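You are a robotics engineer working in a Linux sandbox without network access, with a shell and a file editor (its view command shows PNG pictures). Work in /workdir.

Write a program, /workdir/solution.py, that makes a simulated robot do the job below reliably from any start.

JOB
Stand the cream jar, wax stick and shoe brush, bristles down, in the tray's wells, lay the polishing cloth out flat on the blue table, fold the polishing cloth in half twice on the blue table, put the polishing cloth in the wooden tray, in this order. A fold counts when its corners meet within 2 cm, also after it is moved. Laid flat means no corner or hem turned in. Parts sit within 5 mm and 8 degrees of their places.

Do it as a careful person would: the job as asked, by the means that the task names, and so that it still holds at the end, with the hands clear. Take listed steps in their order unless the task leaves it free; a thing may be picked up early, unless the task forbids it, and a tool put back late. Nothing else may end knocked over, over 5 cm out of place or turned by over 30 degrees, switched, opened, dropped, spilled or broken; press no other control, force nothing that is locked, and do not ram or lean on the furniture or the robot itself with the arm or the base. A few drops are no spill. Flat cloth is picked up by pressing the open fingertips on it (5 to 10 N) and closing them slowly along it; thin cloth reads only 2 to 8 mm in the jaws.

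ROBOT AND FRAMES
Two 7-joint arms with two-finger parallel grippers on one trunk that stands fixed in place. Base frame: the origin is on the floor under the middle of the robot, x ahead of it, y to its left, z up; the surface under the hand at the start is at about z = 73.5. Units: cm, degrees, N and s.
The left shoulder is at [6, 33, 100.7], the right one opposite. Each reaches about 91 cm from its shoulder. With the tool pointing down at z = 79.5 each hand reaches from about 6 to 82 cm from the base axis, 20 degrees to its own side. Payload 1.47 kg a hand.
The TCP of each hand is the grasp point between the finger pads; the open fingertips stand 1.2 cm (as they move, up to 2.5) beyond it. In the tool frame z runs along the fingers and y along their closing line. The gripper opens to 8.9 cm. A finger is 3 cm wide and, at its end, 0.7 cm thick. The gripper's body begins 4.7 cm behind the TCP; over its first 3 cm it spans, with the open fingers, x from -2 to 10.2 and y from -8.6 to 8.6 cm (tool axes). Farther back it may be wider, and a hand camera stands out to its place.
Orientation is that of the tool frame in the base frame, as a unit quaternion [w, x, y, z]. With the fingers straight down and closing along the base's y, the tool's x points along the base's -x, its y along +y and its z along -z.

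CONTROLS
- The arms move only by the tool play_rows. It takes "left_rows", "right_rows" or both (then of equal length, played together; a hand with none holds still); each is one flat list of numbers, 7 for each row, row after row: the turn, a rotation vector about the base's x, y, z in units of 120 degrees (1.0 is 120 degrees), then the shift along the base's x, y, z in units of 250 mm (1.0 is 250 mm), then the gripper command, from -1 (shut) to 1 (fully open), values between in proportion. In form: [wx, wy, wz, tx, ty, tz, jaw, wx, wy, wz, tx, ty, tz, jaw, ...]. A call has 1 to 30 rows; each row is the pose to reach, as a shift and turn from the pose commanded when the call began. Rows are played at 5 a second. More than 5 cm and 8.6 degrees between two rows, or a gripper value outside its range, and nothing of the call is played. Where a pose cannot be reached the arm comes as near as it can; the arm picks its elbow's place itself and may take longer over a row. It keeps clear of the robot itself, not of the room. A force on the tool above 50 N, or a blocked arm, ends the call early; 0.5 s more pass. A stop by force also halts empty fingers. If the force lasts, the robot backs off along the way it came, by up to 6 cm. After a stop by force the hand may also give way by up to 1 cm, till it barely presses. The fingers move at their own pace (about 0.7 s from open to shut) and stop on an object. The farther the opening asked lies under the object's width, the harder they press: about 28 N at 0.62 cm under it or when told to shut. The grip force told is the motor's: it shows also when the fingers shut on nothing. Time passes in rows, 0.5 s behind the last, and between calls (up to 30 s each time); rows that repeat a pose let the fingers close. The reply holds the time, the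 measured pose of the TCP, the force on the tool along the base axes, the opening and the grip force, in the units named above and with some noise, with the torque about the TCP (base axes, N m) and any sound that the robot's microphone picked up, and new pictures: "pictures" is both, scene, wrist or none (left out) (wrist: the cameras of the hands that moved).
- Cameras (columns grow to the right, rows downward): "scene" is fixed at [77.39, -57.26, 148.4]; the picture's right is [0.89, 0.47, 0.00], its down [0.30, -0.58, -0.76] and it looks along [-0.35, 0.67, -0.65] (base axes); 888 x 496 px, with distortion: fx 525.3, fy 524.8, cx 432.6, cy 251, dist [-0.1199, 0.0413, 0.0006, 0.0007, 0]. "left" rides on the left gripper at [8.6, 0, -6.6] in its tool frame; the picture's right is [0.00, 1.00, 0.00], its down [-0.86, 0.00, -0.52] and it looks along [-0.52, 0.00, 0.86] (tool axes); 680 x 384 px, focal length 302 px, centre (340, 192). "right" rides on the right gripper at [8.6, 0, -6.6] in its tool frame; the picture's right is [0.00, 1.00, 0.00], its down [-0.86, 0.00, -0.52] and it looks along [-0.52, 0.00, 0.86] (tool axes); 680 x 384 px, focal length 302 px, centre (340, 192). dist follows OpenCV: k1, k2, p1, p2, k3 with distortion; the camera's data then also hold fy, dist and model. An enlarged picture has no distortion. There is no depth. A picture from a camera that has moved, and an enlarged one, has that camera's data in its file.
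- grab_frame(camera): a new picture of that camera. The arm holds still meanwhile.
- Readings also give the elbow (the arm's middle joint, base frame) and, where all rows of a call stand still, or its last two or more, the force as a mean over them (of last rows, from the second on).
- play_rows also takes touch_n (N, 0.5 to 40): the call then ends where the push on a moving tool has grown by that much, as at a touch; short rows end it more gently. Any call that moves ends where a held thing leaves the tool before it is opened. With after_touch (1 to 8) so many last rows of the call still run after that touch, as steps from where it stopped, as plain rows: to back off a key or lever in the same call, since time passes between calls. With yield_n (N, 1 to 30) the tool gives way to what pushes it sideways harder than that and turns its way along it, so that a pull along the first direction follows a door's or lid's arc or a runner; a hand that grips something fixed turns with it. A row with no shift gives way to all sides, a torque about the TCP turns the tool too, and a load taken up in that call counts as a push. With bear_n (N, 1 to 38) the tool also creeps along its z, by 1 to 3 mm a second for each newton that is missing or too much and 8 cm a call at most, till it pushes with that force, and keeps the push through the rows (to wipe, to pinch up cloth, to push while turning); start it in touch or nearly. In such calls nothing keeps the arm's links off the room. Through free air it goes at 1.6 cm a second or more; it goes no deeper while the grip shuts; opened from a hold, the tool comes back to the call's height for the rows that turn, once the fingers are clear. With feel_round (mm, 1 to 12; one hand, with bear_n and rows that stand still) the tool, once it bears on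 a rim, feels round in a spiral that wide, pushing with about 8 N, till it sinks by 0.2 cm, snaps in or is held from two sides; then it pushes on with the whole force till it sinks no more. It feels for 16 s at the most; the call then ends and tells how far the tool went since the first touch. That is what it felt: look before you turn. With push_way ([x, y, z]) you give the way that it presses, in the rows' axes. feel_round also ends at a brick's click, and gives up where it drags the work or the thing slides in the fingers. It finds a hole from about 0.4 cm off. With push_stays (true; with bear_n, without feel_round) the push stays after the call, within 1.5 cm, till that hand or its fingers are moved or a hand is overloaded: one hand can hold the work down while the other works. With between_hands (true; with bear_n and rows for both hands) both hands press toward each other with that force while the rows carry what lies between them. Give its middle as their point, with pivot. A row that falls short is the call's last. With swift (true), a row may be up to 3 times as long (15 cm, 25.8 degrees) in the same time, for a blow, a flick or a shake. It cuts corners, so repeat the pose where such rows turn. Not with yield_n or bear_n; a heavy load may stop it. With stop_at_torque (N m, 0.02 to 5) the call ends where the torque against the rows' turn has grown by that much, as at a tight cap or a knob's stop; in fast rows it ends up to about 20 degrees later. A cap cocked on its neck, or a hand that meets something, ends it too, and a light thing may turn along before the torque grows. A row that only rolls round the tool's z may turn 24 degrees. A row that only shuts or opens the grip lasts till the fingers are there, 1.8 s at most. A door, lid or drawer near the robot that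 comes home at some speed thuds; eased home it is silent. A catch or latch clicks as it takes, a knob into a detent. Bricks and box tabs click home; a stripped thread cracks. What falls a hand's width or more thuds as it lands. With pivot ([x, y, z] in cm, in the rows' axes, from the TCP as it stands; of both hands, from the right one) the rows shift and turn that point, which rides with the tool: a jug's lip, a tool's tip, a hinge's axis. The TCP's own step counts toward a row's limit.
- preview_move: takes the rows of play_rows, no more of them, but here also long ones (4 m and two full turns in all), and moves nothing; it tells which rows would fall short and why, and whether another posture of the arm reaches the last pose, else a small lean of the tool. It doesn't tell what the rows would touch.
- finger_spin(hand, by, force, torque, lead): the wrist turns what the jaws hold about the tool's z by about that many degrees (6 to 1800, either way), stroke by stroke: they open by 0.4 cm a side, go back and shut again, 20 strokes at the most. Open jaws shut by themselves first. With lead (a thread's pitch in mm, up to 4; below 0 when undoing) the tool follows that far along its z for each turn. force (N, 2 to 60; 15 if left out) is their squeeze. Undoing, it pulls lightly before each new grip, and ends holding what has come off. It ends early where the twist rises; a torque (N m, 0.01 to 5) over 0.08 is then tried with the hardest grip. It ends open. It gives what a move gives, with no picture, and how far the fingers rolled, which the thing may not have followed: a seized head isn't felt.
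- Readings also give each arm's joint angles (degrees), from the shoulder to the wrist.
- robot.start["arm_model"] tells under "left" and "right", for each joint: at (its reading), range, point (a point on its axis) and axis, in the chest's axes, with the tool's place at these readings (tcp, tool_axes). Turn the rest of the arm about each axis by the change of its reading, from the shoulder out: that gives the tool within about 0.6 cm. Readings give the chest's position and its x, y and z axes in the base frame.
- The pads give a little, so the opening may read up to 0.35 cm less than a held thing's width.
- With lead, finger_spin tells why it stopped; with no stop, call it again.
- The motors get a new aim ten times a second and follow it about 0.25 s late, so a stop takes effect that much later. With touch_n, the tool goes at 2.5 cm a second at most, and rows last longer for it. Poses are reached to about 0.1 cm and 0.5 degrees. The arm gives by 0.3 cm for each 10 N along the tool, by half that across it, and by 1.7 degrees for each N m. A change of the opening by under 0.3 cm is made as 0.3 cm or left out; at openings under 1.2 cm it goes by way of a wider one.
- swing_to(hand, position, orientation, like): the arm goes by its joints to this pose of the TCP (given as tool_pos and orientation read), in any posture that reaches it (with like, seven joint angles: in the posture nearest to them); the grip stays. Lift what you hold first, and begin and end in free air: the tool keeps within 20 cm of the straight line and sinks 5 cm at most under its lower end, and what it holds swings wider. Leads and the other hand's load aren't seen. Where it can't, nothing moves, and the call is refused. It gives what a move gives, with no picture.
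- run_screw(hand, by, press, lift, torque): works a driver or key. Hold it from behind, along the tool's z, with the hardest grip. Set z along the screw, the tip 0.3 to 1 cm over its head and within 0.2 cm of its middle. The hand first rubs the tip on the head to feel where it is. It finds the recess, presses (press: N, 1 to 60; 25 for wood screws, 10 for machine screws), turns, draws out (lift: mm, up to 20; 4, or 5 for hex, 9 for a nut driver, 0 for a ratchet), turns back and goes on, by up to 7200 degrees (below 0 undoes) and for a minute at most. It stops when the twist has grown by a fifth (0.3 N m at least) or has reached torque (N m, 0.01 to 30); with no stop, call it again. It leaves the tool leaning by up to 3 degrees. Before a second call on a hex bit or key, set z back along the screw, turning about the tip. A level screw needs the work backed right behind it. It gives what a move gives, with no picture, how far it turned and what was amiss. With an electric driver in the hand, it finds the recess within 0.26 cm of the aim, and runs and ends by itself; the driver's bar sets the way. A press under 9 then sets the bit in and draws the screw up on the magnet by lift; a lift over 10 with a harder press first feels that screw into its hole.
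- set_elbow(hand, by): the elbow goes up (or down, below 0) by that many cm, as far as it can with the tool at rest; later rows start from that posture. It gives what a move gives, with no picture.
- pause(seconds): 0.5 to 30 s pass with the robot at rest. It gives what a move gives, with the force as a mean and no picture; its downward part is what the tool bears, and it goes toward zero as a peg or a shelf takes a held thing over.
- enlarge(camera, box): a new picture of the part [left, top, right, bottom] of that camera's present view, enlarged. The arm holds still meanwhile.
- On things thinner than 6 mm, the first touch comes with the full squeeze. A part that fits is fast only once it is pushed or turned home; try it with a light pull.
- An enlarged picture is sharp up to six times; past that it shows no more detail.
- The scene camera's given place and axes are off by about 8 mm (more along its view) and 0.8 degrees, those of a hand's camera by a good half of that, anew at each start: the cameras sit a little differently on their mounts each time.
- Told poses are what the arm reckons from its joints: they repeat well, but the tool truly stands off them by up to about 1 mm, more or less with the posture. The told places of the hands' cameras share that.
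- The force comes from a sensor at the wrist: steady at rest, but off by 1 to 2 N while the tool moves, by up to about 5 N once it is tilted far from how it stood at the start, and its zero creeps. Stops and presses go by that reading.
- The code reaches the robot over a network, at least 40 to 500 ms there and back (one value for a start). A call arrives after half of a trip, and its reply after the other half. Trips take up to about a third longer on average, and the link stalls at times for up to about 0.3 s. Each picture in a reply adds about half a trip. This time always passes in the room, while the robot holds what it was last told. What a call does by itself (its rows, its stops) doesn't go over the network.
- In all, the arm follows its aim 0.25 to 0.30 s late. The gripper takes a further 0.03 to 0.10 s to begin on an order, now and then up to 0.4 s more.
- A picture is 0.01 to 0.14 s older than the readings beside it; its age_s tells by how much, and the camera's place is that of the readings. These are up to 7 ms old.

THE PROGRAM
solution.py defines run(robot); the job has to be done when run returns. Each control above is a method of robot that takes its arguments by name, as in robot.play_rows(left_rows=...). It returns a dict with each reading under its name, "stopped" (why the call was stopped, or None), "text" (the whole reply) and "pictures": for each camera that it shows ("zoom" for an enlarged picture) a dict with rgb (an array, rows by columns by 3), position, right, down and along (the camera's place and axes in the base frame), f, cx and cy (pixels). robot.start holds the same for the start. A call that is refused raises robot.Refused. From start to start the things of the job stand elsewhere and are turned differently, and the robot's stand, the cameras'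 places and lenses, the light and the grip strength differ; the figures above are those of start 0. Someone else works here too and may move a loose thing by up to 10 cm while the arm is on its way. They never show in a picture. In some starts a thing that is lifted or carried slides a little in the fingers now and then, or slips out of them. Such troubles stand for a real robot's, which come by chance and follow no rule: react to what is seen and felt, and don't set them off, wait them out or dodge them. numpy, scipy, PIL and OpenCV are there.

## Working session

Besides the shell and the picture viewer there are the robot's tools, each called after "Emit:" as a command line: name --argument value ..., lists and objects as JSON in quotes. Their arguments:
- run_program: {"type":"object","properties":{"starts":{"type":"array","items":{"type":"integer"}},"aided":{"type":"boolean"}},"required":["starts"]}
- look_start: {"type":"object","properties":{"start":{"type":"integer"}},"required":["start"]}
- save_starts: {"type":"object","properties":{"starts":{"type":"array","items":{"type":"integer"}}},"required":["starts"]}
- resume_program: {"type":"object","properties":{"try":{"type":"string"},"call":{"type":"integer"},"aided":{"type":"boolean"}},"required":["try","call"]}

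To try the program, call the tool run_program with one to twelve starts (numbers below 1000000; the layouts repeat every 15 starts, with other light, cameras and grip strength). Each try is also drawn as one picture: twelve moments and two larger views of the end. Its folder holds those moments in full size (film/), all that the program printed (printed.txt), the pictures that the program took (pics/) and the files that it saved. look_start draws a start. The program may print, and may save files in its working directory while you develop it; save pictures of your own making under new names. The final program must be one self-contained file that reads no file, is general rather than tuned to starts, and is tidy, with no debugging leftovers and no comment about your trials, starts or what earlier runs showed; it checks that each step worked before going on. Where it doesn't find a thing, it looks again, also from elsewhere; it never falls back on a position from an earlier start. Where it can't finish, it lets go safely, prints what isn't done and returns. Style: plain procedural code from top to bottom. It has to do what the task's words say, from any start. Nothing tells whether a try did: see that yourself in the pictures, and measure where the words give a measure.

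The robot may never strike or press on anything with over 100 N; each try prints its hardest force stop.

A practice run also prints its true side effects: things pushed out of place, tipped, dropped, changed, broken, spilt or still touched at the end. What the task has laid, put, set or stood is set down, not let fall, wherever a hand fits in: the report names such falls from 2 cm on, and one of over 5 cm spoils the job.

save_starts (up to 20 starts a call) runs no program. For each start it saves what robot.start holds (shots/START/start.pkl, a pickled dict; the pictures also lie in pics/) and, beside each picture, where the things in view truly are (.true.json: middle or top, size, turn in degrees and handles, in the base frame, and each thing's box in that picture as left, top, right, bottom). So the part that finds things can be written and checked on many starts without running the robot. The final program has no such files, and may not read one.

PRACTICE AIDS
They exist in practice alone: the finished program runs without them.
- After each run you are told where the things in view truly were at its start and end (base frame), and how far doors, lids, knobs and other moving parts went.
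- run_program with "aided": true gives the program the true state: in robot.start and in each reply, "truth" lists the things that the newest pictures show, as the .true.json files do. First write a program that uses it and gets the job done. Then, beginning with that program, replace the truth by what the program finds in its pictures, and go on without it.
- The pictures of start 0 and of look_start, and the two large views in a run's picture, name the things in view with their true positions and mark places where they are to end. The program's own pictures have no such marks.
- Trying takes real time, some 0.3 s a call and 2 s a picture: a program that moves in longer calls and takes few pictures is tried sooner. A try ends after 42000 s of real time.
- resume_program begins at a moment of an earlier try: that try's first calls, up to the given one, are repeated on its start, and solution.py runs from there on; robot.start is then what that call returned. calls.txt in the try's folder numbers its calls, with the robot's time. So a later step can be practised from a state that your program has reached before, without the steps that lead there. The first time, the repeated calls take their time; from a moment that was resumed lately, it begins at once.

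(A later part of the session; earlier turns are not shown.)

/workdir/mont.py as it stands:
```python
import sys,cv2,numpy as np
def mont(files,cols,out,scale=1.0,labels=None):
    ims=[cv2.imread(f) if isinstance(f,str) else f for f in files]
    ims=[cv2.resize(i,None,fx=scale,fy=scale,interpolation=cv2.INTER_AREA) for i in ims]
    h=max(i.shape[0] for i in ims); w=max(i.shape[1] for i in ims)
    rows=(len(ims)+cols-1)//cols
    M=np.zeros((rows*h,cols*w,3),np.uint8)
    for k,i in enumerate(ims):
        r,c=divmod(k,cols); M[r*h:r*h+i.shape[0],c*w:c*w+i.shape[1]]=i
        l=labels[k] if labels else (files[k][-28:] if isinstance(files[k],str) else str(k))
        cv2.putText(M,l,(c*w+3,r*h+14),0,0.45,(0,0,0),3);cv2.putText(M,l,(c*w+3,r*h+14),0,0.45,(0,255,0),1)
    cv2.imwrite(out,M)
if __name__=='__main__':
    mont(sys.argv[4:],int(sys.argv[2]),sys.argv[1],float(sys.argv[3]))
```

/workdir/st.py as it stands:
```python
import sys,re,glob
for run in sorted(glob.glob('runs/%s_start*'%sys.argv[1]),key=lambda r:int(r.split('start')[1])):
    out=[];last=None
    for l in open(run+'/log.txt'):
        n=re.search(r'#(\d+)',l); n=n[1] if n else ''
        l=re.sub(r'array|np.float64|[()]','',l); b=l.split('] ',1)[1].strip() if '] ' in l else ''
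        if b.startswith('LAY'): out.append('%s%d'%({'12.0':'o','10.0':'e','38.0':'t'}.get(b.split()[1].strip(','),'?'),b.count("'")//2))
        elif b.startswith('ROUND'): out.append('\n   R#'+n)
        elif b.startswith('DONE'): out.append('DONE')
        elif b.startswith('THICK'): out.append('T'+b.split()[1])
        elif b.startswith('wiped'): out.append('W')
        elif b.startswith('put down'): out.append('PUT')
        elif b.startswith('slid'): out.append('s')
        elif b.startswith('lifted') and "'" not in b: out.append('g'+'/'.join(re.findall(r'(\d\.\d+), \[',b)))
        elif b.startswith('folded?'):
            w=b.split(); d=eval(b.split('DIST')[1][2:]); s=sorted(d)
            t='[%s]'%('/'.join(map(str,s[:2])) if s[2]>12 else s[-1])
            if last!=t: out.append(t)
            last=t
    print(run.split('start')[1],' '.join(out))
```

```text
truly, at the end (base frame, cm): shoe brush middle [61.8, 14.6, 75.8], turned -90.0 degrees; cream jar middle [61.7, 7.0, 76.1], turned -104.0 degrees; wax stick middle [61.8, 2.2, 77.0], turned 14.0 degrees; polishing cloth middle [49.0, 10.4, 74.5], its own corners [[42.3, 17.5, 74.7], [42.0, 17.4, 74.5], [41.8, 17.5, 74.4], [42.1, 17.4, 74.2]], 26% lying open; blue table top [59.0, -9.5, 73.5], turned 0.0 degrees; wooden tray top [48.5, 10.0, 74.1], turned -90.0 degrees; medium punch middle [37.6, 34.0, 76.5], turned -90.0 degrees; medium punch middle [33.2, 34.0, 76.5], turned -90.0 degrees; large punch middle [42.0, 34.0, 76.5], turned -90.0 degrees; small punch middle [35.4, 30.0, 76.5], turned -90.0 degrees; small punch middle [39.8, 30.0, 76.5], turned -90.0 degrees; medium punch middle [46.4, 34.0, 76.5], turned -90.0 degrees; top plate middle [37.2, 49.5, 75.8], turned -90.0 degrees; small punch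 middle [44.2, 30.0, 76.5], turned -90.0 degrees; guide plate middle [29.0, 49.5, 75.3], turned -90.0 degrees; small punch middle [50.8, 34.0, 76.5], turned -90.0 degrees
truly, parts that move: ninth strap end turns from 0 (shut) to 125 (open) degrees: 125 at the start, 125 to 125 on the way, 125 at the end; first strap end turns from 0 (shut) to 125 (open) degrees: 125 at the start, 125 to 125 on the way, 125 at the end; second strap end turns from 0 (shut) to 125 (open) degrees: 125 at the start, 125 to 125 on the way, 125 at the end; eighth strap end turns from 0 (shut) to 125 (open) degrees: 125 at the start, 125 to 125 on the way, 125 at the end; third strap end turns from 0 (shut) to 125 (open) degrees: 125 at the start, 125 to 125 on the way, 125 at the end; seventh strap end turns from 0 (shut) to 125 (open) degrees: 125 at the start, 125 to 125 on the way, 125 at the end; fourth strap end turns from 0 (shut) to 125 (open) degrees: 125 at the start, 125 to 125 on the way, 125 at the end; fifth strap end turns from 0 (shut) to 125 (open) degrees: 125 at the start, 125 to 125 on the way, 125 at the end
t 627.4

start 94: the program ran to its end; ended at 641 s after 365 calls; force stops 0; side effects: none; picture: runs/090_start94/film.png
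truly, at the start (base frame, cm): shoe brush middle [74.9, 19.0, 75.2], turned 50.0 degrees; cream jar middle [66.7, 6.1, 75.5], turned 164.0 degrees; wax stick middle [69.4, 30.2, 76.4], turned -64.0 degrees; polishing cloth middle [76.6, -6.1, 75.2], its own corners [[73.5, 3.8, 73.6], [76.9, -4.7, 73.6], [86.9, -15.0, 73.4], [70.6, -2.5, 73.8]], 20% lying open; blue table top [59.0, 5.5, 73.5], turned 0.0 degrees; wooden tray top [48.5, 25.0, 74.1], turned -90.0 degrees; ninth strap end middle [58.6, -33.8, 82.3], turned to 125.0 degrees (shut 0.0, open 125.0); first strap end middle [62.2, -33.3, 82.2], turned to 125.0 degrees (shut 0.0, open 125.0); guide plate middle [29.0, 64.5, 75.3], turned -90.0 degrees; top plate middle [37.2, 64.5, 75.8], turned -90.0 degrees; second strap end middle [64.5, -33.3, 82.2], turned to 125.0 degrees (shut 0.0, open 125.0); medium punch middle [33.2, 49.0, 76.5], turned -90.0 degrees; medium punch middle [37.6, 49.0, 76.5], turned -90.0 degrees; third strap end middle [67.0, -33.7, 82.2], turned to 125.0 degrees (shut 0.0, open 125.0); small punch middle [35.4, 45.0, 76.5], turned -90.0 degrees; large punch middle [42.0, 49.0, 76.5], turned -90.0 degrees
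truly, at the end (base frame, cm): shoe brush middle [61.8, 29.8, 75.8], turned -90.0 degrees; cream jar middle [61.8, 21.9, 76.1], turned 75.0 degrees; wax stick middle [61.8, 17.1, 77.0], turned -156.0 degrees; polishing cloth middle [48.9, 25.5, 74.5], its own corners [[42.1, 32.2, 75.0], [41.6, 32.1, 75.0], [41.5, 32.4, 74.4], [41.9, 32.2, 74.2]], 26% lying open; blue table top [59.0, 5.5, 73.5], turned 0.0 degrees; wooden tray top [48.5, 25.0, 74.1], turned -90.0 degrees; small punch middle [35.4, 45.0, 76.5], turned -90.0 degrees; small punch middle [39.8, 45.0, 76.5], turned -90.0 degrees; medium punch middle [37.6, 49.0, 76.5], turned -90.0 degrees; small punch middle [44.2, 45.0, 76.5], turned -90.0 degrees; medium punch middle [33.2, 49.0, 76.5], turned -90.0 degrees; large punch middle [42.0, 49.0, 76.5], turned -90.0 degrees; medium punch middle [46.4, 49.0, 76.5], turned -90.0 degrees; medium punch middle [48.6, 45.0, 76.5], turned -90.0 degrees; punch rack middle [42.0, 47.0, 74.6], turned -90.0 degrees; small punch middle [50.8, 49.0, 76.5], turned -90.0 degrees
truly, parts that move: ninth strap end turns from 0 (shut) to 125 (open) degrees: 125 at the start, 125 to 125 on the way, 125 at the end; first strap end turns from 0 (shut) to 125 (open) degrees: 125 at the start, 125 to 125 on the way, 125 at the end; second strap end turns from 0 (shut) to 125 (open) degrees: 125 at the start, 125 to 125 on the way, 125 at the end; third strap end turns from 0 (shut) to 125 (open) degrees: 125 at the start, 125 to 125 on the way, 125 at the end; eighth strap end turns from 0 (shut) to 125 (open) degrees: 125 at the start, 125 to 125 on the way, 125 at the end; seventh strap end turns from 0 (shut) to 125 (open) degrees: 125 at the start, 125 to 125 on the way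, 125 at the end; sixth strap end turns from 0 (shut) to 125 (open) degrees: 125 at the start, 125 to 125 on the way, 125 at the end; fourth strap end turns from 0 (shut) to 125 (open) degrees: 125 at the start, 125 to 125 on the way, 125 at the end
t 641.1

start 95: the program ran to its end; ended at 1080 s after 607 calls; force stops 0; side effects: none; picture: runs/090_start95/film.png
truly, at the start (base frame, cm): shoe brush middle [73.2, 22.4, 75.2], turned 158.0 degrees; cream jar middle [67.4, 2.7, 75.5], turned -8.0 degrees; wax stick middle [73.4, 12.5, 76.4], turned -149.0 degrees; polishing cloth middle [78.1, -8.3, 75.5], its own corners [[72.6, 1.1, 73.6], [76.4, -8.7, 73.6], [87.0, -17.2, 69.8], [72.0, -7.4, 73.6]], 24% lying open; blue table top [59.0, 0.5, 73.5], turned 0.0 degrees; wooden tray top [48.5, 20.0, 74.1], turned -90.0 degrees; top plate middle [37.2, 59.5, 75.8], turned -90.0 degrees; guide plate middle [29.0, 59.5, 75.3], turned -90.0 degrees; rib rest middle [29.0, 59.5, 74.1], turned -90.0 degrees; medium punch middle [33.2, 44.0, 76.5], turned -90.0 degrees; medium punch middle [37.6, 44.0, 76.5], turned -90.0 degrees; die base middle [46.5, 59.5, 78.6], turned -90.0 degrees; large punch middle [42.0, 44.0, 76.5], turned -90.0 degrees; small punch middle [35.4, 40.0, 76.5], turned -90.0 degrees; medium punch middle [46.4, 44.0, 76.5], turned -90.0 degrees; small punch middle [39.8, 40.0, 76.5], turned -90.0 degrees
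truly, at the end (base frame, cm): shoe brush middle [61.8, 24.6, 75.8], turned 90.0 degrees; cream jar middle [61.8, 17.0, 76.1], turned -97.0 degrees; wax stick middle [61.8, 12.2, 77.0], turned 130.0 degrees; polishing cloth middle [48.9, 20.2, 74.5], its own corners [[42.2, 27.5, 74.7], [42.0, 27.3, 74.6], [41.8, 27.1, 74.4], [42.0, 27.1, 74.2]], 25% lying open; blue table top [59.0, 0.5, 73.5], turned 0.0 degrees; wooden tray top [48.5, 20.0, 74.1], turned -90.0 degrees; small punch middle [35.4, 40.0, 76.5], turned -90.0 degrees; small punch middle [39.8, 40.0, 76.5], turned -90.0 degrees; medium punch middle [37.6, 44.0, 76.5], turned -90.0 degrees; medium punch middle [33.2, 44.0, 76.5], turned -90.0 degrees; small punch middle [44.2, 40.0, 76.5], turned -90.0 degrees; large punch middle [42.0, 44.0, 76.5], turned -90.0 degrees; medium punch middle [46.4, 44.0, 76.5], turned -90.0 degrees; medium punch middle [48.6, 40.0, 76.5], turned -90.0 degrees; small punch middle [50.8, 44.0, 76.5], turned -90.0 degrees; punch rack middle [42.0, 42.0, 74.6], turned -90.0 degrees
truly, parts that move: ninth strap end turns from 0 (shut) to 125 (open) degrees: 125 at the start, 125 to 125 on the way, 125 at the end; eighth strap end turns from 0 (shut) to 125 (open) degrees: 125 at the start, 125 to 125 on the way, 125 at the end; third strap end turns from 0 (shut) to 125 (open) degrees: 125 at the start, 125 to 125 on the way, 125 at the end; fourth strap end turns from 0 (shut) to 125 (open) degrees: 125 at the start, 125 to 125 on the way, 125 at the end; fifth strap end turns from 0 (shut) to 125 (open) degrees: 125 at the start, 125 to 125 on the way, 125 at the end; seventh strap end turns from 0 (shut) to 125 (open) degrees: 125 at the start, 125 to 125 on the way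, 125 at the end; sixth strap end turns from 0 (shut) to 125 (open) degrees: 125 at the start, 125 to 125 on the way, 125 at the end; first strap end turns from 0 (shut) to 125 (open) degrees: 125 at the start, 125 to 125 on the way, 125 at the end
t 1080.3

start 96: the program ran to its end; ended at 752 s after 405 calls; force stops 0; side effects: none; picture: runs/090_start96/film.png
truly, at the start (base frame, cm): shoe brush middle [70.6, 18.2, 75.2], turned 96.0 degrees; cream jar middle [77.8, 26.6, 75.5], turned 10.0 degrees; wax stick middle [66.6, -8.1, 76.5], turned -152.0 degrees; polishing cloth middle [70.0, -10.6, 75.5], its own corners [[71.4, 2.1, 73.6], [71.2, -10.1, 73.6], [77.7, -22.3, 73.6], [61.8, -7.9, 73.6]], 32% lying open; blue table top [59.0, 0.5, 73.5], turned 0.0 degrees; wooden tray top [48.5, 20.0, 74.1], turned -90.0 degrees; small punch middle [44.2, 40.0, 76.5], turned -90.0 degrees; medium punch middle [48.6, 40.0, 76.5], turned -90.0 degrees; small punch middle [39.8, 40.0, 76.5], turned -90.0 degrees; wooden tray middle [52.0, 20.0, 74.8], turned -90.0 degrees; small punch middle [35.4, 40.0, 76.5], turned -90.0 degrees; medium punch middle [46.4, 44.0, 76.5], turned -90.0 degrees; small punch middle [50.8, 44.0, 76.5], turned -90.0 degrees; large punch middle [42.0, 44.0, 76.5], turned -90.0 degrees; medium punch middle [37.6, 44.0, 76.5], turned -90.0 degrees; punch rack middle [42.0, 42.0, 74.6], turned -90.0 degrees
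truly, at the end (base frame, cm): shoe brush middle [61.8, 24.5, 75.8], turned 89.0 degrees; cream jar middle [61.8, 16.9, 76.1], turned -19.0 degrees; wax stick middle [61.8, 12.1, 77.0], turned 148.0 degrees; polishing cloth middle [49.3, 20.0, 74.6], its own corners [[42.9, 27.3, 74.7], [42.4, 27.4, 74.5], [42.2, 26.7, 74.4], [42.4, 26.7, 74.2]], 26% lying open; blue table top [59.0, 0.5, 73.5], turned 0.0 degrees; wooden tray top [48.5, 20.0, 74.1], turned -90.0 degrees; small punch middle [35.4, 40.0, 76.5], turned -90.0 degrees; small punch middle [39.8, 40.0, 76.5], turned -90.0 degrees; medium punch middle [37.6, 44.0, 76.5], turned -90.0 degrees; medium punch middle [33.2, 44.0, 76.5], turned -90.0 degrees; small punch middle [44.2, 40.0, 76.5], turned -90.0 degrees; large punch middle [42.0, 44.0, 76.5], turned -90.0 degrees; medium punch middle [46.4, 44.0, 76.5], turned -90.0 degrees; medium punch middle [48.6, 40.0, 76.5], turned -90.0 degrees; punch rack middle [42.0, 42.0, 74.6], turned -90.0 degrees; small punch middle [50.8, 44.0, 76.5], turned -90.0 degrees
truly, parts that move: ninth strap end turns from 0 (shut) to 125 (open) degrees: 125 at the start, 125 to 125 on the way, 125 at the end; eighth strap end turns from 0 (shut) to 125 (open) degrees: 125 at the start, 125 to 125 on the way, 125 at the end; fifth strap end turns from 0 (shut) to 125 (open) degrees: 125 at the start, 125 to 125 on the way, 125 at the end; seventh strap end turns from 0 (shut) to 125 (open) degrees: 125 at the start, 125 to 125 on the way, 125 at the end; sixth strap end turns from 0 (shut) to 125 (open) degrees: 125 at the start, 125 to 125 on the way, 125 at the end; first strap end turns from 0 (shut) to 125 (open) degrees: 125 at the start, 125 to 125 on the way,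 125 at the end; second strap end turns from 0 (shut) to 125 (open) degrees: 125 at the start, 125 to 125 on the way, 125 at the end; third strap end turns from 0 (shut) to 125 (open) degrees: 125 at the start, 125 to 125 on the way, 125 at the end
t 752.3

start 97: the program ran to its end; ended at 593 s after 328 calls; force stops 0; side effects: none; picture: runs/090_start97/film.png
truly, at the start (base frame, cm): shoe brush middle [73.6, 15.7, 75.2], turned 111.0 degrees; cream jar middle [70.8, 6.2, 75.5], turned 71.0 degrees; wax stick middle [68.9, 25.0, 76.4], turned 7.0 degrees; polishing cloth middle [68.4, -8.8, 75.2], its own corners [[69.4, 3.1, 74.0], [70.0, -6.5, 73.6], [77.3, -18.2, 74.8], [60.7, -5.8, 73.6]], 27% lying open; blue table top [59.0, 0.5, 73.5], turned 0.0 degrees; wooden tray top [48.5, 20.0, 74.1], turned -90.0 degrees; top plate middle [37.2, 59.5, 75.8], turned -90.0 degrees; guide plate middle [29.0, 59.5, 75.3], turned -90.0 degrees; rib rest middle [29.0, 59.5, 74.1], turned -90.0 degrees; die base middle [46.5, 59.5, 78.6], turned -90.0 degrees; medium punch middle [33.2, 44.0, 76.5], turned -90.0 degrees; medium punch middle [37.6, 44.0, 76.5], turned -90.0 degrees; large punch middle [42.0, 44.0, 76.5], turned -90.0 degrees; small punch middle [35.4, 40.0, 76.5], turned -90.0 degrees; medium punch middle [46.4, 44.0, 76.5], turned -90.0 degrees; small punch middle [39.8, 40.0, 76.5], turned -90.0 degrees
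truly, at the end (base frame, cm): shoe brush middle [61.8, 24.5, 75.8], turned 90.0 degrees; cream jar middle [61.7, 16.7, 76.1], turned -98.0 degrees; wax stick middle [61.7, 12.0, 77.0], turned -83.0 degrees; polishing cloth middle [49.0, 20.3, 74.6], its own corners [[42.1, 27.6, 74.8], [42.0, 27.3, 74.5], [42.0, 27.2, 74.3], [42.7, 27.1, 75.8]], 25% lying open; blue table top [59.0, 0.5, 73.5], turned 0.0 degrees; wooden tray top [48.5, 19.9, 74.1], turned -90.0 degrees; small punch middle [35.4, 40.0, 76.5], turned -90.0 degrees; small punch middle [39.8, 40.0, 76.5], turned -90.0 degrees; medium punch middle [37.6, 44.0, 76.5], turned -90.0 degrees; medium punch middle [33.2, 44.0, 76.5], turned -90.0 degrees; small punch middle [44.2, 40.0, 76.5], turned -90.0 degrees; large punch middle [42.0, 44.0, 76.5], turned -90.0 degrees; medium punch middle [46.4, 44.0, 76.5], turned -90.0 degrees; medium punch middle [48.6, 40.0, 76.5], turned -90.0 degrees; small punch middle [50.8, 44.0, 76.5], turned -90.0 degrees; punch rack middle [42.0, 42.0, 74.6], turned -90.0 degrees
truly, parts that move: ninth strap end turns from 0 (shut) to 125 (open) degrees: 125 at the start, 125 to 125 on the way, 125 at the end; first strap end turns from 0 (shut) to 125 (open) degrees: 125 at the start, 125 to 125 on the way, 125 at the end; second strap end turns from 0 (shut) to 125 (open) degrees: 125 at the start, 125 to 125 on the way, 125 at the end; eighth strap end turns from 0 (shut) to 125 (open) degrees: 125 at the start, 125 to 125 on the way, 125 at the end; third strap end turns from 0 (shut) to 125 (open) degrees: 125 at the start, 125 to 125 on the way, 125 at the end; fourth strap end turns from 0 (shut) to 125 (open) degrees: 125 at the start, 125 to 125 on the way,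 125 at the end; fifth strap end turns from 0 (shut) to 125 (open) degrees: 125 at the start, 125 to 125 on the way, 125 at the end; seventh strap end turns from 0 (shut) to 125 (open) degrees: 125 at the start, 125 to 125 on the way, 125 at the end
t 592.5

start 98: the program ran to its end; ended at 382 s after 135 calls; force stops 0; side effects: none; picture: runs/090_start98/film.png
truly, at the start (base frame, cm): shoe brush middle [74.1, 33.0, 75.2], turned 0.0 degrees; cream jar middle [76.7, 25.4, 75.5], turned 70.0 degrees; wax stick middle [67.9, -3.2, 76.4], turned -76.0 degrees; polishing cloth middle [75.5, -14.8, 75.8], its own corners [[79.1, -4.2, 73.8], [73.7, -15.1, 73.6], [82.7, -23.8, 74.2], [74.1, -9.1, 75.7]], 17% lying open; blue table top [59.0, 0.5, 73.5], turned 0.0 degrees; wooden tray top [48.5, 20.0, 74.1], turned -90.0 degrees; top plate middle [37.2, 59.5, 75.8], turned -90.0 degrees; guide plate middle [29.0, 59.5, 75.3], turned -90.0 degrees; medium punch middle [33.2, 44.0, 76.5], turned -90.0 degrees; die base middle [46.5, 59.5, 78.6], turned -90.0 degrees; medium punch middle [37.6, 44.0, 76.5], turned -90.0 degrees; large punch middle [42.0, 44.0, 76.5], turned -90.0 degrees; small punch middle [35.4, 40.0, 76.5], turned -90.0 degrees; medium punch middle [46.4, 44.0, 76.5], turned -90.0 degrees; small punch middle [39.8, 40.0, 76.5], turned -90.0 degrees; small punch middle [44.2, 40.0, 76.5], turned -90.0 degrees
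truly, at the end (base frame, cm): shoe brush middle [74.3, 35.2, 75.2], turned 5.0 degrees; cream jar middle [61.9, 17.0, 76.1], turned 54.0 degrees; wax stick middle [61.8, 12.2, 77.0], turned -165.0 degrees; polishing cloth middle [75.5, -14.8, 75.8], its own corners [[79.1, -4.2, 73.8], [73.7, -15.1, 73.6], [82.7, -23.8, 74.2], [74.1, -9.1, 75.7]], 17% lying open; blue table top [59.0, 0.5, 73.5], turned 0.0 degrees; wooden tray top [48.5, 20.0, 74.1], turned -90.0 degrees; small punch middle [35.4, 40.0, 76.5], turned -90.0 degrees; small punch middle [39.8, 40.0, 76.5], turned -90.0 degrees; medium punch middle [37.6, 44.0, 76.5], turned -90.0 degrees; medium punch middle [33.2, 44.0, 76.5], turned -90.0 degrees; small punch middle [44.2, 40.0, 76.5], turned -90.0 degrees; large punch middle [42.0, 44.0, 76.5], turned -90.0 degrees; medium punch middle [46.4, 44.0, 76.5], turned -90.0 degrees; medium punch middle [48.6, 40.0, 76.5], turned -90.0 degrees; punch rack middle [42.0, 42.0, 74.6], turned -90.0 degrees; small punch middle [50.8, 44.0, 76.5], turned -90.0 degrees
truly, parts that move: ninth strap end turns from 0 (shut) to 125 (open) degrees: 125 at the start, 125 to 125 on the way, 125 at the end; first strap end turns from 0 (shut) to 125 (open) degrees: 125 at the start, 125 to 125 on the way, 125 at the end; second strap end turns from 0 (shut) to 125 (open) degrees: 125 at the start, 125 to 125 on the way, 125 at the end; eighth strap end turns from 0 (shut) to 125 (open) degrees: 125 at the start, 125 to 125 on the way, 125 at the end; third strap end turns from 0 (shut) to 125 (open) degrees: 125 at the start, 125 to 125 on the way, 125 at the end; fourth strap end turns from 0 (shut) to 125 (open) degrees: 125 at the start, 125 to 125 on the way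, 125 at the end; fifth strap end turns from 0 (shut) to 125 (open) degrees: 125 at the start, 125 to 125 on the way, 125 at the end; seventh strap end turns from 0 (shut) to 125 (open) degrees: 125 at the start, 125 to 125 on the way, 125 at the end
t 382.1
Not done: stand the shoe brush in its well
Not done: lay the cloth out flat
Not done: fold the cloth in half twice
Not done: put the cloth in the tray

start 99: the program ran to its end; ended at 650 s after 337 calls; force stops 0; side effects: none; picture: runs/090_start99/film.png
truly, at the start (base frame, cm): shoe brush middle [78.4, 19.6, 75.2], turned 92.0 degrees; cream jar middle [70.7, 5.9, 75.5], turned 95.0 degrees; wax stick middle [68.9, -0.1, 76.4], turned 51.0 degrees; polishing cloth middle [68.3, -14.4, 75.5], its own corners [[66.0, -3.7, 73.6], [67.8, -12.7, 73.6], [77.4, -23.2, 73.6], [61.4, -13.5, 73.6]], 25% lying open; blue table top [59.0, 0.5, 73.5], turned 0.0 degrees; wooden tray top [48.5, 20.0, 74.1], turned -90.0 degrees; wooden tray middle [52.0, 20.0, 74.8], turned -90.0 degrees; small punch middle [44.2, 40.0, 76.5], turned -90.0 degrees; small punch middle [39.8, 40.0, 76.5], turned -90.0 degrees; small punch middle [35.4, 40.0, 76.5], turned -90.0 degrees; medium punch middle [48.6, 40.0, 76.5], turned -90.0 degrees; medium punch middle [46.4, 44.0, 76.5], turned -90.0 degrees; large punch middle [42.0, 44.0, 76.5], turned -90.0 degrees; medium punch middle [37.6, 44.0, 76.5], turned -90.0 degrees; punch rack middle [42.0, 42.0, 74.6], turned -90.0 degrees; small punch middle [50.8, 44.0, 76.5], turned -90.0 degrees
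truly, at the end (base frame, cm): shoe brush middle [61.8, 24.6, 75.8], turned 89.0 degrees; cream jar middle [61.7, 16.8, 76.1], turned -29.0 degrees; wax stick middle [61.7, 12.1, 77.0], turned -69.0 degrees; polishing cloth middle [48.9, 20.2, 74.5], its own corners [[42.2, 27.0, 74.8], [41.9, 27.4, 74.5], [41.8, 27.2, 74.4], [42.1, 27.3, 74.2]], 24% lying open; blue table top [59.0, 0.5, 73.5], turned 0.0 degrees; wooden tray top [48.5, 20.0, 74.1], turned -90.0 degrees; small punch middle [35.4, 40.0, 76.5], turned -90.0 degrees; small punch middle [39.8, 40.0, 76.5], turned -90.0 degrees; medium punch middle [37.6, 44.0, 76.5], turned -90.0 degrees; medium punch middle [33.2, 44.0, 76.5], turned -90.0 degrees; small punch middle [44.2, 40.0, 76.5], turned -90.0 degrees; large punch middle [42.0, 44.0, 76.5], turned -90.0 degrees; medium punch middle [46.4, 44.0, 76.5], turned -90.0 degrees; medium punch middle [48.6, 40.0, 76.5], turned -90.0 degrees; small punch middle [50.8, 44.0, 76.5], turned -90.0 degrees; punch rack middle [42.0, 42.0, 74.6], turned -90.0 degrees
truly, parts that move: ninth strap end turns from 0 (shut) to 125 (open) degrees: 125 at the start, 125 to 125 on the way, 125 at the end; first strap end turns from 0 (shut) to 125 (open) degrees: 125 at the start, 125 to 125 on the way, 125 at the end; second strap end turns from 0 (shut) to 125 (open) degrees: 125 at the start, 125 to 125 on the way, 125 at the end; eighth strap end turns from 0 (shut) to 125 (open) degrees: 125 at the start, 125 to 125 on the way, 125 at the end; third strap end turns from 0 (shut) to 125 (open) degrees: 125 at the start, 125 to 125 on the way, 125 at the end; fourth strap end turns from 0 (shut) to 125 (open) degrees: 125 at the start, 125 to 125 on the way,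 125 at the end; fifth strap end turns from 0 (shut) to 125 (open) degrees: 125 at the start, 125 to 125 on the way, 125 at the end; seventh strap end turns from 0 (shut) to 125 (open) degrees: 125 at the start, 125 to 125 on the way, 125 at the end
t 650.0

start 100: the program ran to its end; ended at 1422 s after 632 calls; force stops 0; side effects: none; picture: runs/090_start100/film.png
truly, at the start (base frame, cm): shoe brush middle [73.2, 26.9, 75.2], turned -159.0 degrees; cream jar middle [64.9, 3.6, 75.5], turned -62.0 degrees; wax stick middle [73.0, 14.8, 76.4], turned 79.0 degrees; polishing cloth middle [80.4, -8.2, 75.6], its own corners [[78.8, 3.9, 73.6], [82.6, -6.0, 73.6], [86.8, -17.2, 67.9], [74.7, -6.6, 75.4]], 18% lying open; blue table top [59.0, 0.5, 73.5], turned 0.0 degrees; wooden tray top [48.5, 20.0, 74.1], turned -90.0 degrees; top plate middle [37.2, 59.5, 75.8], turned -90.0 degrees; guide plate middle [29.0, 59.5, 75.3], turned -90.0 degrees; ninth strap end middle [58.6, -38.8, 82.3], turned to 125.0 degrees (shut 0.0, open 125.0); medium punch middle [33.2, 44.0, 76.5], turned -90.0 degrees; medium punch middle [37.6, 44.0, 76.5], turned -90.0 degrees; die base middle [46.5, 59.5, 78.6], turned -90.0 degrees; large punch middle [42.0, 44.0, 76.5], turned -90.0 degrees; small punch middle [35.4, 40.0, 76.5], turned -90.0 degrees; medium punch middle [46.4, 44.0, 76.5], turned -90.0 degrees; small punch middle [39.8, 40.0, 76.5], turned -90.0 degrees
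truly, at the end (base frame, cm): shoe brush middle [61.8, 24.8, 75.8], turned -90.0 degrees; cream jar middle [61.8, 16.8, 76.1], turned -152.0 degrees; wax stick middle [61.9, 12.1, 77.0], turned -11.0 degrees; polishing cloth middle [49.1, 20.4, 74.5], its own corners [[42.3, 27.5, 74.8], [42.0, 27.2, 74.8], [42.0, 27.6, 74.4], [42.3, 27.4, 74.2]], 26% lying open; blue table top [59.0, 0.5, 73.5], turned 0.0 degrees; wooden tray top [48.5, 20.0, 74.1], turned -90.0 degrees; small punch middle [35.4, 40.0, 76.5], turned -90.0 degrees; small punch middle [39.8, 40.0, 76.5], turned -90.0 degrees; medium punch middle [37.6, 44.0, 76.5], turned -90.0 degrees; medium punch middle [33.2, 44.0, 76.5], turned -90.0 degrees; small punch middle [44.2, 40.0, 76.5], turned -90.0 degrees; large punch middle [42.0, 44.0, 76.5], turned -90.0 degrees; medium punch middle [46.4, 44.0, 76.5], turned -90.0 degrees; medium punch middle [48.6, 40.0, 76.5], turned -90.0 degrees; small punch middle [50.8, 44.0, 76.5], turned -90.0 degrees; punch rack middle [42.0, 42.0, 74.6], turned -90.0 degrees
truly, parts that move: ninth strap end turns from 0 (shut) to 125 (open) degrees: 125 at the start, 125 to 125 on the way, 125 at the end; eighth strap end turns from 0 (shut) to 125 (open) degrees: 125 at the start, 125 to 125 on the way, 125 at the end; fifth strap end turns from 0 (shut) to 125 (open) degrees: 125 at the start, 125 to 125 on the way, 125 at the end; seventh strap end turns from 0 (shut) to 125 (open) degrees: 125 at the start, 125 to 125 on the way, 125 at the end; sixth strap end turns from 0 (shut) to 125 (open) degrees: 125 at the start, 125 to 125 on the way, 125 at the end; first strap end turns from 0 (shut) to 125 (open) degrees: 125 at the start, 125 to 125 on the way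, 125 at the end; second strap end turns from 0 (shut) to 125 (open) degrees: 125 at the start, 125 to 125 on the way, 125 at the end; third strap end turns from 0 (shut) to 125 (open) degrees: 125 at the start, 125 to 125 on the way, 125 at the end
t 1421.4

start 101: the program ran to its end; ended at 552 s after 316 calls; force stops 0; side effects: none; picture: runs/090_start101/film.png
truly, at the start (base frame, cm): shoe brush middle [69.7, 4.5, 75.2], turned 22.0 degrees; cream jar middle [57.3, 3.3, 75.5], turned -127.0 degrees; wax stick middle [68.9, 26.7, 76.4], turned -94.0 degrees; polishing cloth middle [71.6, -14.1, 75.2], its own corners [[70.9, -4.1, 73.6], [72.5, -13.3, 73.6], [79.3, -21.3, 73.7], [63.4, -12.8, 73.9]], 20% lying open; blue table top [59.0, 0.5, 73.5], turned 0.0 degrees; wooden tray top [48.5, 20.0, 74.1], turned -90.0 degrees; small punch middle [44.2, 40.0, 76.5], turned -90.0 degrees; medium punch middle [48.6, 40.0, 76.5], turned -90.0 degrees; small punch middle [39.8, 40.0, 76.5], turned -90.0 degrees; wooden tray middle [52.0, 20.0, 74.8], turned -90.0 degrees; small punch middle [35.4, 40.0, 76.5], turned -90.0 degrees; small punch middle [50.8, 44.0, 76.5], turned -90.0 degrees; medium punch middle [46.4, 44.0, 76.5], turned -90.0 degrees; large punch middle [42.0, 44.0, 76.5], turned -90.0 degrees; medium punch middle [37.6, 44.0, 76.5], turned -90.0 degrees; punch rack middle [42.0, 42.0, 74.6], turned -90.0 degrees
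truly, at the end (base frame, cm): shoe brush middle [61.8, 24.9, 75.8], turned 90.0 degrees; cream jar middle [61.7, 16.9, 76.1], turned 124.0 degrees; wax stick middle [61.8, 12.1, 77.0], turned 175.0 degrees; polishing cloth middle [48.9, 20.3, 74.6], its own corners [[42.1, 27.5, 74.9], [42.0, 27.3, 74.2], [42.0, 27.2, 74.4], [42.0, 27.3, 74.8]], 25% lying open; blue table top [59.0, 0.5, 73.5], turned 0.0 degrees; wooden tray top [48.5, 20.0, 74.1], turned -90.0 degrees; small punch middle [35.4, 40.0, 76.5], turned -90.0 degrees; small punch middle [39.8, 40.0, 76.5], turned -90.0 degrees; medium punch middle [37.6, 44.0, 76.5], turned -90.0 degrees; medium punch middle [33.2, 44.0, 76.5], turned -90.0 degrees; small punch middle [44.2, 40.0, 76.5], turned -90.0 degrees; large punch middle [42.0, 44.0, 76.5], turned -90.0 degrees; medium punch middle [46.4, 44.0, 76.5], turned -90.0 degrees; medium punch middle [48.6, 40.0, 76.5], turned -90.0 degrees; small punch middle [50.8, 44.0, 76.5], turned -90.0 degrees; punch rack middle [42.0, 42.0, 74.6], turned -90.0 degrees
truly, parts that move: ninth strap end turns from 0 (shut) to 125 (open) degrees: 125 at the start, 125 to 125 on the way, 125 at the end; eighth strap end turns from 0 (shut) to 125 (open) degrees: 125 at the start, 125 to 125 on the way, 125 at the end; seventh strap end turns from 0 (shut) to 125 (open) degrees: 125 at the start, 125 to 125 on the way, 125 at the end; sixth strap end turns from 0 (shut) to 125 (open) degrees: 125 at the start, 125 to 125 on the way, 125 at the end; first strap end turns from 0 (shut) to 125 (open) degrees: 125 at the start, 125 to 125 on the way, 125 at the end; second strap end turns from 0 (shut) to 125 (open) degrees: 125 at the start, 125 to 125 on the way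, 125 at the end; third strap end turns from 0 (shut) to 125 (open) degrees: 125 at the start, 125 to 125 on the way, 125 at the end; fourth strap end turns from 0 (shut) to 125 (open) degrees: 125 at the start, 125 to 125 on the way, 125 at the end
t 552.0
```

```bash
cd /workdir; python3 st.py 090; sed -n '/in well wax/,$p' runs/090_start98/log.txt | sed 's/array//g; s/np.float64//g' | cut -c1-210 | head -50; grep survey runs/090_start98/log.txt | cut -c150-300
```

```text
90 
   R#75 o1 e2 o1 e2 e2 o1 e2 t2 e2 [0.6/1.6] s g0.25/0.25 [1.0] s [1.1] s [1.2] g0.4/0.4 [1.0] DONE
91 
   R#80 o1 e2 e2 t2 [0.2/0.5] s [0.4/0.5] g0.27/0.27 [0.6] s [0.9] s [0.8] g0.4/0.48 [1.0] DONE
92 
   R#76 o1 e2 t2 e2 t2 W e2 t2 W t2 [0.7/1.3] s [0.5/1.5] g0.27/0.27 [0.8] s s [0.7] g0.44/0.44 [0.9] DONE
93 
   R#86 e2 e2 t2 e2 [0.4/0.4] s [0.4/0.5] g0.28/0.24 [0.6] s [0.9] s [0.8] g0.41/0.41 [0.6] DONE
94 
   R#75 e2 e2 e2 e2 t2 W e2 [0.5/0.5] s [0.4/0.4] g0.28/0.28 [0.9] s g0.38/0.49 DONE
95 
   R#79 e2 t2 [1.1/1.3] s [1.1/1.4] s g0.29/0.29 [1.3] s [1.2] s [1.3] g0.35/0.4 [1.1] s [1.0] g0.35/0.45 [1.1] s [1.0] g0.35/0.45 
   R#287 o1 o1 e2 t2 e2 [0.5/0.9] s [0.4/1.2] g0.29/0.29 [0.7] s [1.2] s [0.9] g0.45/0.45 [0.7] DONE
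96 
   R#86 e2 e2 t2 W e2 e2 t2 e2 [0.6/1.2] s [0.6/1.4] g0.31/0.27 [1.4] s [1.8] s [1.7] g0.41/0.31 [1.0] DONE
97 
   R#75 e2 e2 t2 e2 [0.4/0.6] s [0.4/0.9] g0.25/0.29 [1.7] s [2.0] s [1.6] g0.47/0.4 [1.7] DONE
98 
99 
   R#90 e2 e2 t2 e2 [0.5/0.9] s [0.5/1.1] g0.29/0.29 [0.8] s [1.1] s [1.0] g0.43/0.4 [0.7] DONE
100 
   R#75 o1 e2 e2 t2 W t2 e2 t1 e2 e2 t2 e2 t2 e2 e2 W e2 [0.7/1.3] s [0.7/1.5] g0.24/0.29 [1.1] s s g0.32/0.4 [0.7] s g0.4/0.4 DONE
101 
   R#91 e2 e2 t2 [0.2/0.5] s [0.2/0.6] g0.33/0.24 [0.6] s [0.7] s g0.39/0.39 DONE
[126/112 #56] in well wax stick [ 0.05 -0.02  0.  ] 0.83 [61.8, 12.2, 77.0] 0
[131/116 #57] unwind left [-41.3, -16.3, 53.8, 124.3, 9.8, 35.6, 8.3]
[133/119 #59] tray [51.99 20.03 -0.06] 0.87
[133/121 #59] search shoe brush (([74.18, 33.03, 75.25]), 0, 0, 0.73) (([ 81.83, -33.07,  75.25]), 0, 0, 0.25) (([65.76, 33.99, 75.25]), 0, 0, 0.23) (([74.21, 35.55, 75.25]), 0, 0, 0.2)
[133/121 #59] plan shoe brush ((19.15994551306696), ('left', ((0.5046885961635226), 0, 20), 4.8, np.False_))
[133/121 #59] crowded 0.0
[142/128 #62] close shoe brush [74.07 33.04 75.25] -0.16 1.0 [74.1, 33.0, 75.2] 0.0
[144/130 #64] close shoe brush [74.04 33.05 75.25] 0.09 0.98 [74.1, 33.0, 75.2] 0.0
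[150/135 #66] gripped 3.75 26.8 [ 0.2 -0.5  1.3]
[158/141 #69] unwind right [1.0, -21.4, 24.4, 133.3, -7.0, 38.1, 30.4]
[159/144 #71] tray [51.98 20.   -0.08] 0.92
[159/152 #71] search shoe brush (([61.2 , 23.1 , 77.85]), 0, 0, 0.75) (([62.86, 15.35, 77.85]), 0, 0, 0.63) (([74.16, 33.13, 75.25]), 0, 0, 0.58) (([53.59, 26.77, 75.85]), 0, 0, 0.5)
[159/152 #71] plan shoe brush ((0.0), ('left', ((-89.90940882246065), 0, 0), 5.8, np.True_))
[159/152 #71] crowded 0.0
[175/163 #74] close shoe brush [61.65 23.56 77.85] 89.87 0.67 [74.1, 33.1, 75.2] 0.0
[178/165 #76] close shoe brush [61.81 23.73 77.85] 89.84 0.26 [74.1, 33.1, 75.2] 0.0
[178/169 #76] search shoe brush
[187/177 #79] tray [51.98 20.05 -0.07] 0.84
[187/185 #79] search shoe brush (([74.17, 33.11, 75.25]), 0, 0, 0.73) (([62.13, 19.53, 77.85]), 0, 0, 0.39) (([60.69, 15.24, 77.85]), 0, 0, 0.38) (([ 81.03, -31.85,  75.25]), 0, 0, 0.34)
[187/186 #79] plan shoe brush ((19.40402685159839), ('left', ((0.18376383580156397), 0, 20), 4.8, np.False_))
[187/186 #79] crowded 0.0
[202/198 #82] close shoe brush [74.08 33.13 75.25] -0.47 1.0 [74.1, 33.1, 75.2] 0.0
[204/200 #84] close shoe brush [74.05 33.17 75.25] -0.2 0.95 [74.1, 33.1, 75.2] 0.0
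[210/205 #86] gripped 3.68 27.2 [ 1.3 -0.1  3.5]
[210/205 #86] carry at 7.8
[212/207 #87]    !! stopped in row 5 (left hand): the held thing left the tool; the commanded pose is now the measured one
[219/214 #92] tray [52.02 19.97 -0.04] 0.9
[219/223 #92] search shoe brush (([58.92, 14.59, 77.85]), 0, 0, 0.56) (([58.88, 10.58, 77.85]), 180, 0, 0.41) (([56.01, 24.79, 75.85]), 0, 0, 0.33) (([56.03, 14.32, 75.85]), 0, 0, 0.31)
[219/224 #92] plan shoe brush ((4.590880882560779), ('left', ((-90.48669225020433), 30, 0), 5.8, np.True_))
[219/224 #92] crowded 0.0
[237/237 #95] close shoe brush [59.71 14.49 77.85] 89.67 0.39 [74.3, 35.2, 75.2] 5.0
[237/241 #95] search shoe brush (([61.46, 22.12, 77.85]), 180, 0, 0.7)
[237/241 #95] plan shoe brush (inf, None)
[247/249 #98] tray [52.01 20.02 -0.16] 0.88
[247/256 #98] search shoe brush (([74.4 , 35.25, 75.25]), 0, 0, 0.72) (([43.83, 12.46, 75.85]), 0, 0, 0.58) (([60.93, 12.39, 77.85]), 0, 0, 0.31) (([42.99, 25.13, 75.85]), 180, 0, 0.27)
[247/257 #98] plan shoe brush (inf, None)
[257/263 #99] unwind right [14.2, -19.8, 12.4, 133.0, -14.7, 39.1, 35.9]
[258/266 #101] tray [52.   20.01 -0.1 ] 0.89
[258/273 #101] search shoe brush (([63.21, 15.35, 77.85]), 0, 0, 0.47) (([53.34, 10.45, 77.85]), 0, 0, 0.39) (([61.27, 21.69, 77.85]), 87, -2, 0.38) (([ 64.77, -33.85,  75.25]), 0, 0, 0.37)
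[258/273 #101] plan shoe brush ((0.308641975308642), ('left', ((-101.06139896782241), -10, 0), 5.8, np.True_))
[258/273 #101] crowded 0.0
[275/284 #104] close shoe brush [63.1  15.61 77.85] 89.97 0.22 [74.3, 35.2, 75.2] 5.0
[275/288 #104] search shoe brush
[284/294 #105] unwind left [55.6, -2.9, -52.3, 130.3, -10.5, 20.9, 11.3]
[286/297 #107] tray [51.98 20.04 -0.05] 0.84
[286/304 #107] search shoe brush (([62.12, 19.51, 77.85]), 0, 0, 0.51) (([60.69, 15.24, 77.85]), 0, 0, 0.38) (([74.37, 35.25, 75.25]), 0, 0, 0.29) (([49.2 , 21.46, 75.85]), 0, 0, 0.25)
[286/305 #107] plan shoe brush ((0.308641975308642), ('left', ((-86.22107933481794), 10, 0), 5.8, np.True_))
[286/305 #107] crowded 0.0
[302/316 #110] close shoe brush [61.78 19.33 77.85] 89.67 0.41 [74.3, 35.2, 75.2] 5.0
[302/320 #110] search shoe brush
0.01,  0.17])} [ 34.2 -31.8  84.2  32.6] {'left': array([-0.01,  0.02]), 'right': array([0.01, 0.03])}
```

```bash
cd /workdir; ls runs/090_start98/pics/*.png | sed -n '24,40p' | xargs -n1 basename | tr '\n' ' '; ls runs/090_start98/film; grep -h "plan shoe brush" runs/0[6-9]*/log.txt | sed 's/array//g; s/np.float64//g' | awk '{print $8,$10,$11,$12,$13}' | sort | uniq -c | sort -rn | head -20
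```

```text
076_left.png 080_left.png 081_right.png 085_left.png 087_left.png 096_left.png 097_right.png 101_left.png 103_left.png 106_left.png 107_right.png 111_left.png 113_left.png 121_left.png 122_right.png 126_left.png 129_left.png 00_0s.png
01_17s.png
02_50s.png
03_72s.png
04_92s.png
05_111s.png
06_139s.png
07_171s.png
08_210s.png
09_270s.png
10_336s.png
11_382s.png
     10     
      1 ((90.95378975195213), 0), 5.8, np.True_)) 
      1 ((90.08985108953871), 0), 5.8, np.True_)) 
      1 ((89.98241723236667), 0), 5.8, np.True_)) 
      1 ((89.93318273529083), 0), 5.8, np.True_)) 
      1 ((89.91546861416582), 0), 5.8, np.True_)) 
      1 ((89.89930984854692), 0), 5.8, None)) 
      1 ((89.8469884802519), 0), 5.8, np.True_)) 
      1 ((89.72657796849016), 0), 5.8, np.True_)) 
      1 ((89.60641365155256), 0), 5.8, None)) 
      1 ((83.54116931635913), 0), 5.8, np.True_)) 
      1 ((65.71499612550488), 0), 5.8, np.True_)) 
      1 ((50.667335039422056), 0), 5.8, np.True_)) 
      1 ((50.312502893963824), 0), 5.8, np.True_)) 
      1 ((49.84524864653146), 0), 5.8, None)) 
      1 ((49.64235656239641), 0), 5.8, np.True_)) 
      1 ((49.639841987616414), 0), 5.8, None)) 
      1 ((49.45618039264383), 0), 5.8, np.True_)) 
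      1 ((4.363223019673394), 0), 5.8, np.True_)) 
      1 ((34.27429280533662), 0), 5.8, None)) 
```

View /workdir/runs/090_start98/film.png

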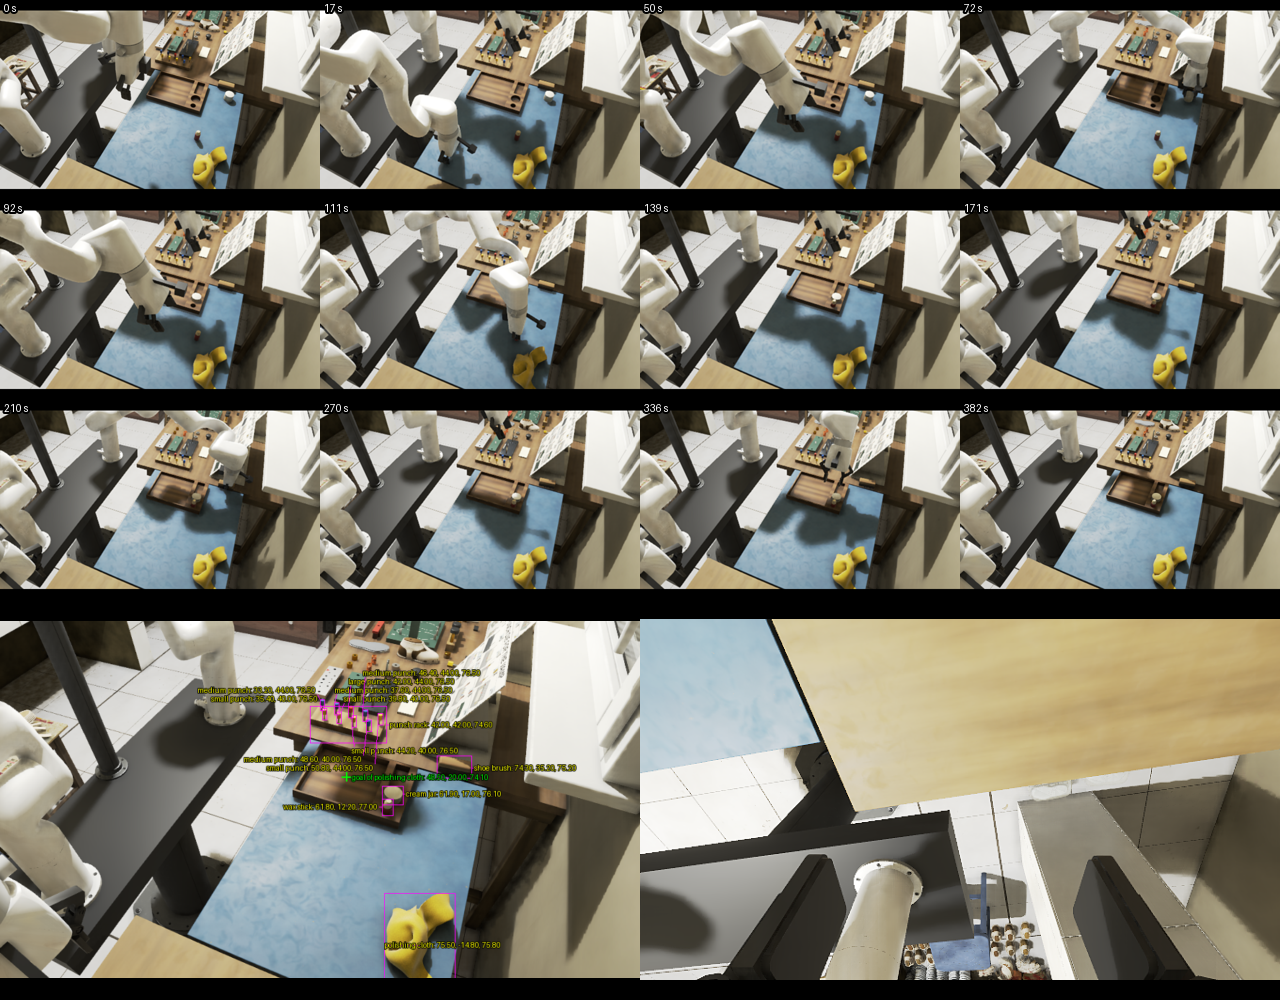

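```bash
cd /workdir && for f in $(ls -d runs/0[7-9]*_start{8,23,38,53,68,83,1,16,31,46,61,76,91} 2>/dev/null); do echo $f $(grep survey $f/log.txt | grep -o '} \[[^]]*\]'); sed -n '/plan shoe brush/,/in well shoe/p' $f/log.txt | grep -E "plan|gripped|!!" | sed 's/array//g; s/np.float64//g' | sed -E 's/([0-9]\.[0-9]{2})[0-9]+/\1/g' | cut -d' ' -f3- | cut -c1-75 | tr '\n' '|'; echo; done; python3 mont.py tmp/a.png 2 0.9 runs/090_start98/pics/{080_left,085_left,087_left,121_left}.png
```

```text
runs/080_start31 } [ 34.6 -26.6 84.2 37.8]
plan shoe brush ((9.10), ('left', ((-146.31), -20, -4), 4.8, np.True_))|gripped 3.46 26.7 [-0.1 -0.4  0. ]|
runs/082_start46 } [ 34.6 -26.6 84.2 37.8]
plan shoe brush ((9.28), ('left', ((-146.28), -20, -4), 4.8, np.True_))|gripped 3.44 25.3 [ 0.2 -0.1  0.1]|
runs/082_start53 } [ 34.6 -31.8 84.2 32.6]
plan shoe brush ((19.53), ('left', ((0.45), 10, 20), 4.8, np.False_))|gripped 3.72 27.0 [0.3 0.3 3. ]|plan shoe brush ((0.0), ('left', ((-88.83), 0, 0), 5.8, np.True_))|gripped 3.41 27.2 [ 0.1 -0.1  0.1]|
runs/082_start68 } [ 33.8 -31.8 84.2 33. ]
plan shoe brush (inf, None)|plan shoe brush ((17.87), ('left', ((1.14), 10, 16), 4.8, np.False_))|gripped 3.65 18.8 [0.5 0.1 0.8]|plan shoe brush ((0.0), ('left', ((-76.73), 0, 0), 5.8, np.True_))|plan shoe brush ((0.0), ('left', ((-82.45), 0, 0), 5.8, np.True_))|plan shoe brush (inf, None)|plan shoe brush (inf, None)|plan shoe brush ((31.33), ('left', ((-90.00), -15, 0), 8.89, np.False_))|plan shoe brush ((10.80), ('left', ((-47.67), -25, 0), 8.89, np.False_))|plan shoe brush ((8.05), ('left', ((-89.61), 0, 0), 8.89, np.False_))|plan shoe brush ((0.0), ('left', ((65.71), 0, 0), 5.8, np.True_))|
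runs/086_start61 } [ 34.6 -26.6 84.6 37.8]
plan shoe brush ((10.56), ('left', ((-147.28), -20, -4), 4.8, np.True_))|gripped 3.47 24.0 [-0.1  0.2  0.4]|
runs/086_start68 } [ 33.8 -31.8 84.2 33. ]
plan shoe brush ((17.93), ('left', ((0.22), 0, 16), 4.8, np.False_))|gripped 3.68 18.9 [ 0.3 -0.2  2.8]|plan shoe brush ((0.0), ('left', ((-88.73), 0, 0), 5.8, np.True_))|gripped 3.39 19.0 [-0.1  0.1  0.1]|
runs/087_start83 } [ 34.2 -31.8 84.2 32.6]
plan shoe brush ((19.31), ('left', ((0.49), 10, 20), 4.8, np.False_))|gripped 3.71 26.9 [-0.1  1.1  1.1]|plan shoe brush ((0.0), ('left', ((-88.36), 0, 0), 5.8, np.True_))|gripped 3.39 25.8 [0.2 0.  0.1]|
runs/090_start91 } [ 34.6 -26.6 84.2 37.8]
plan shoe brush ((10.14), ('left', ((-146.99), -20, -4), 4.8, np.True_))|gripped 3.44 24.2 [-0.7 -0.4  3.1]|
```

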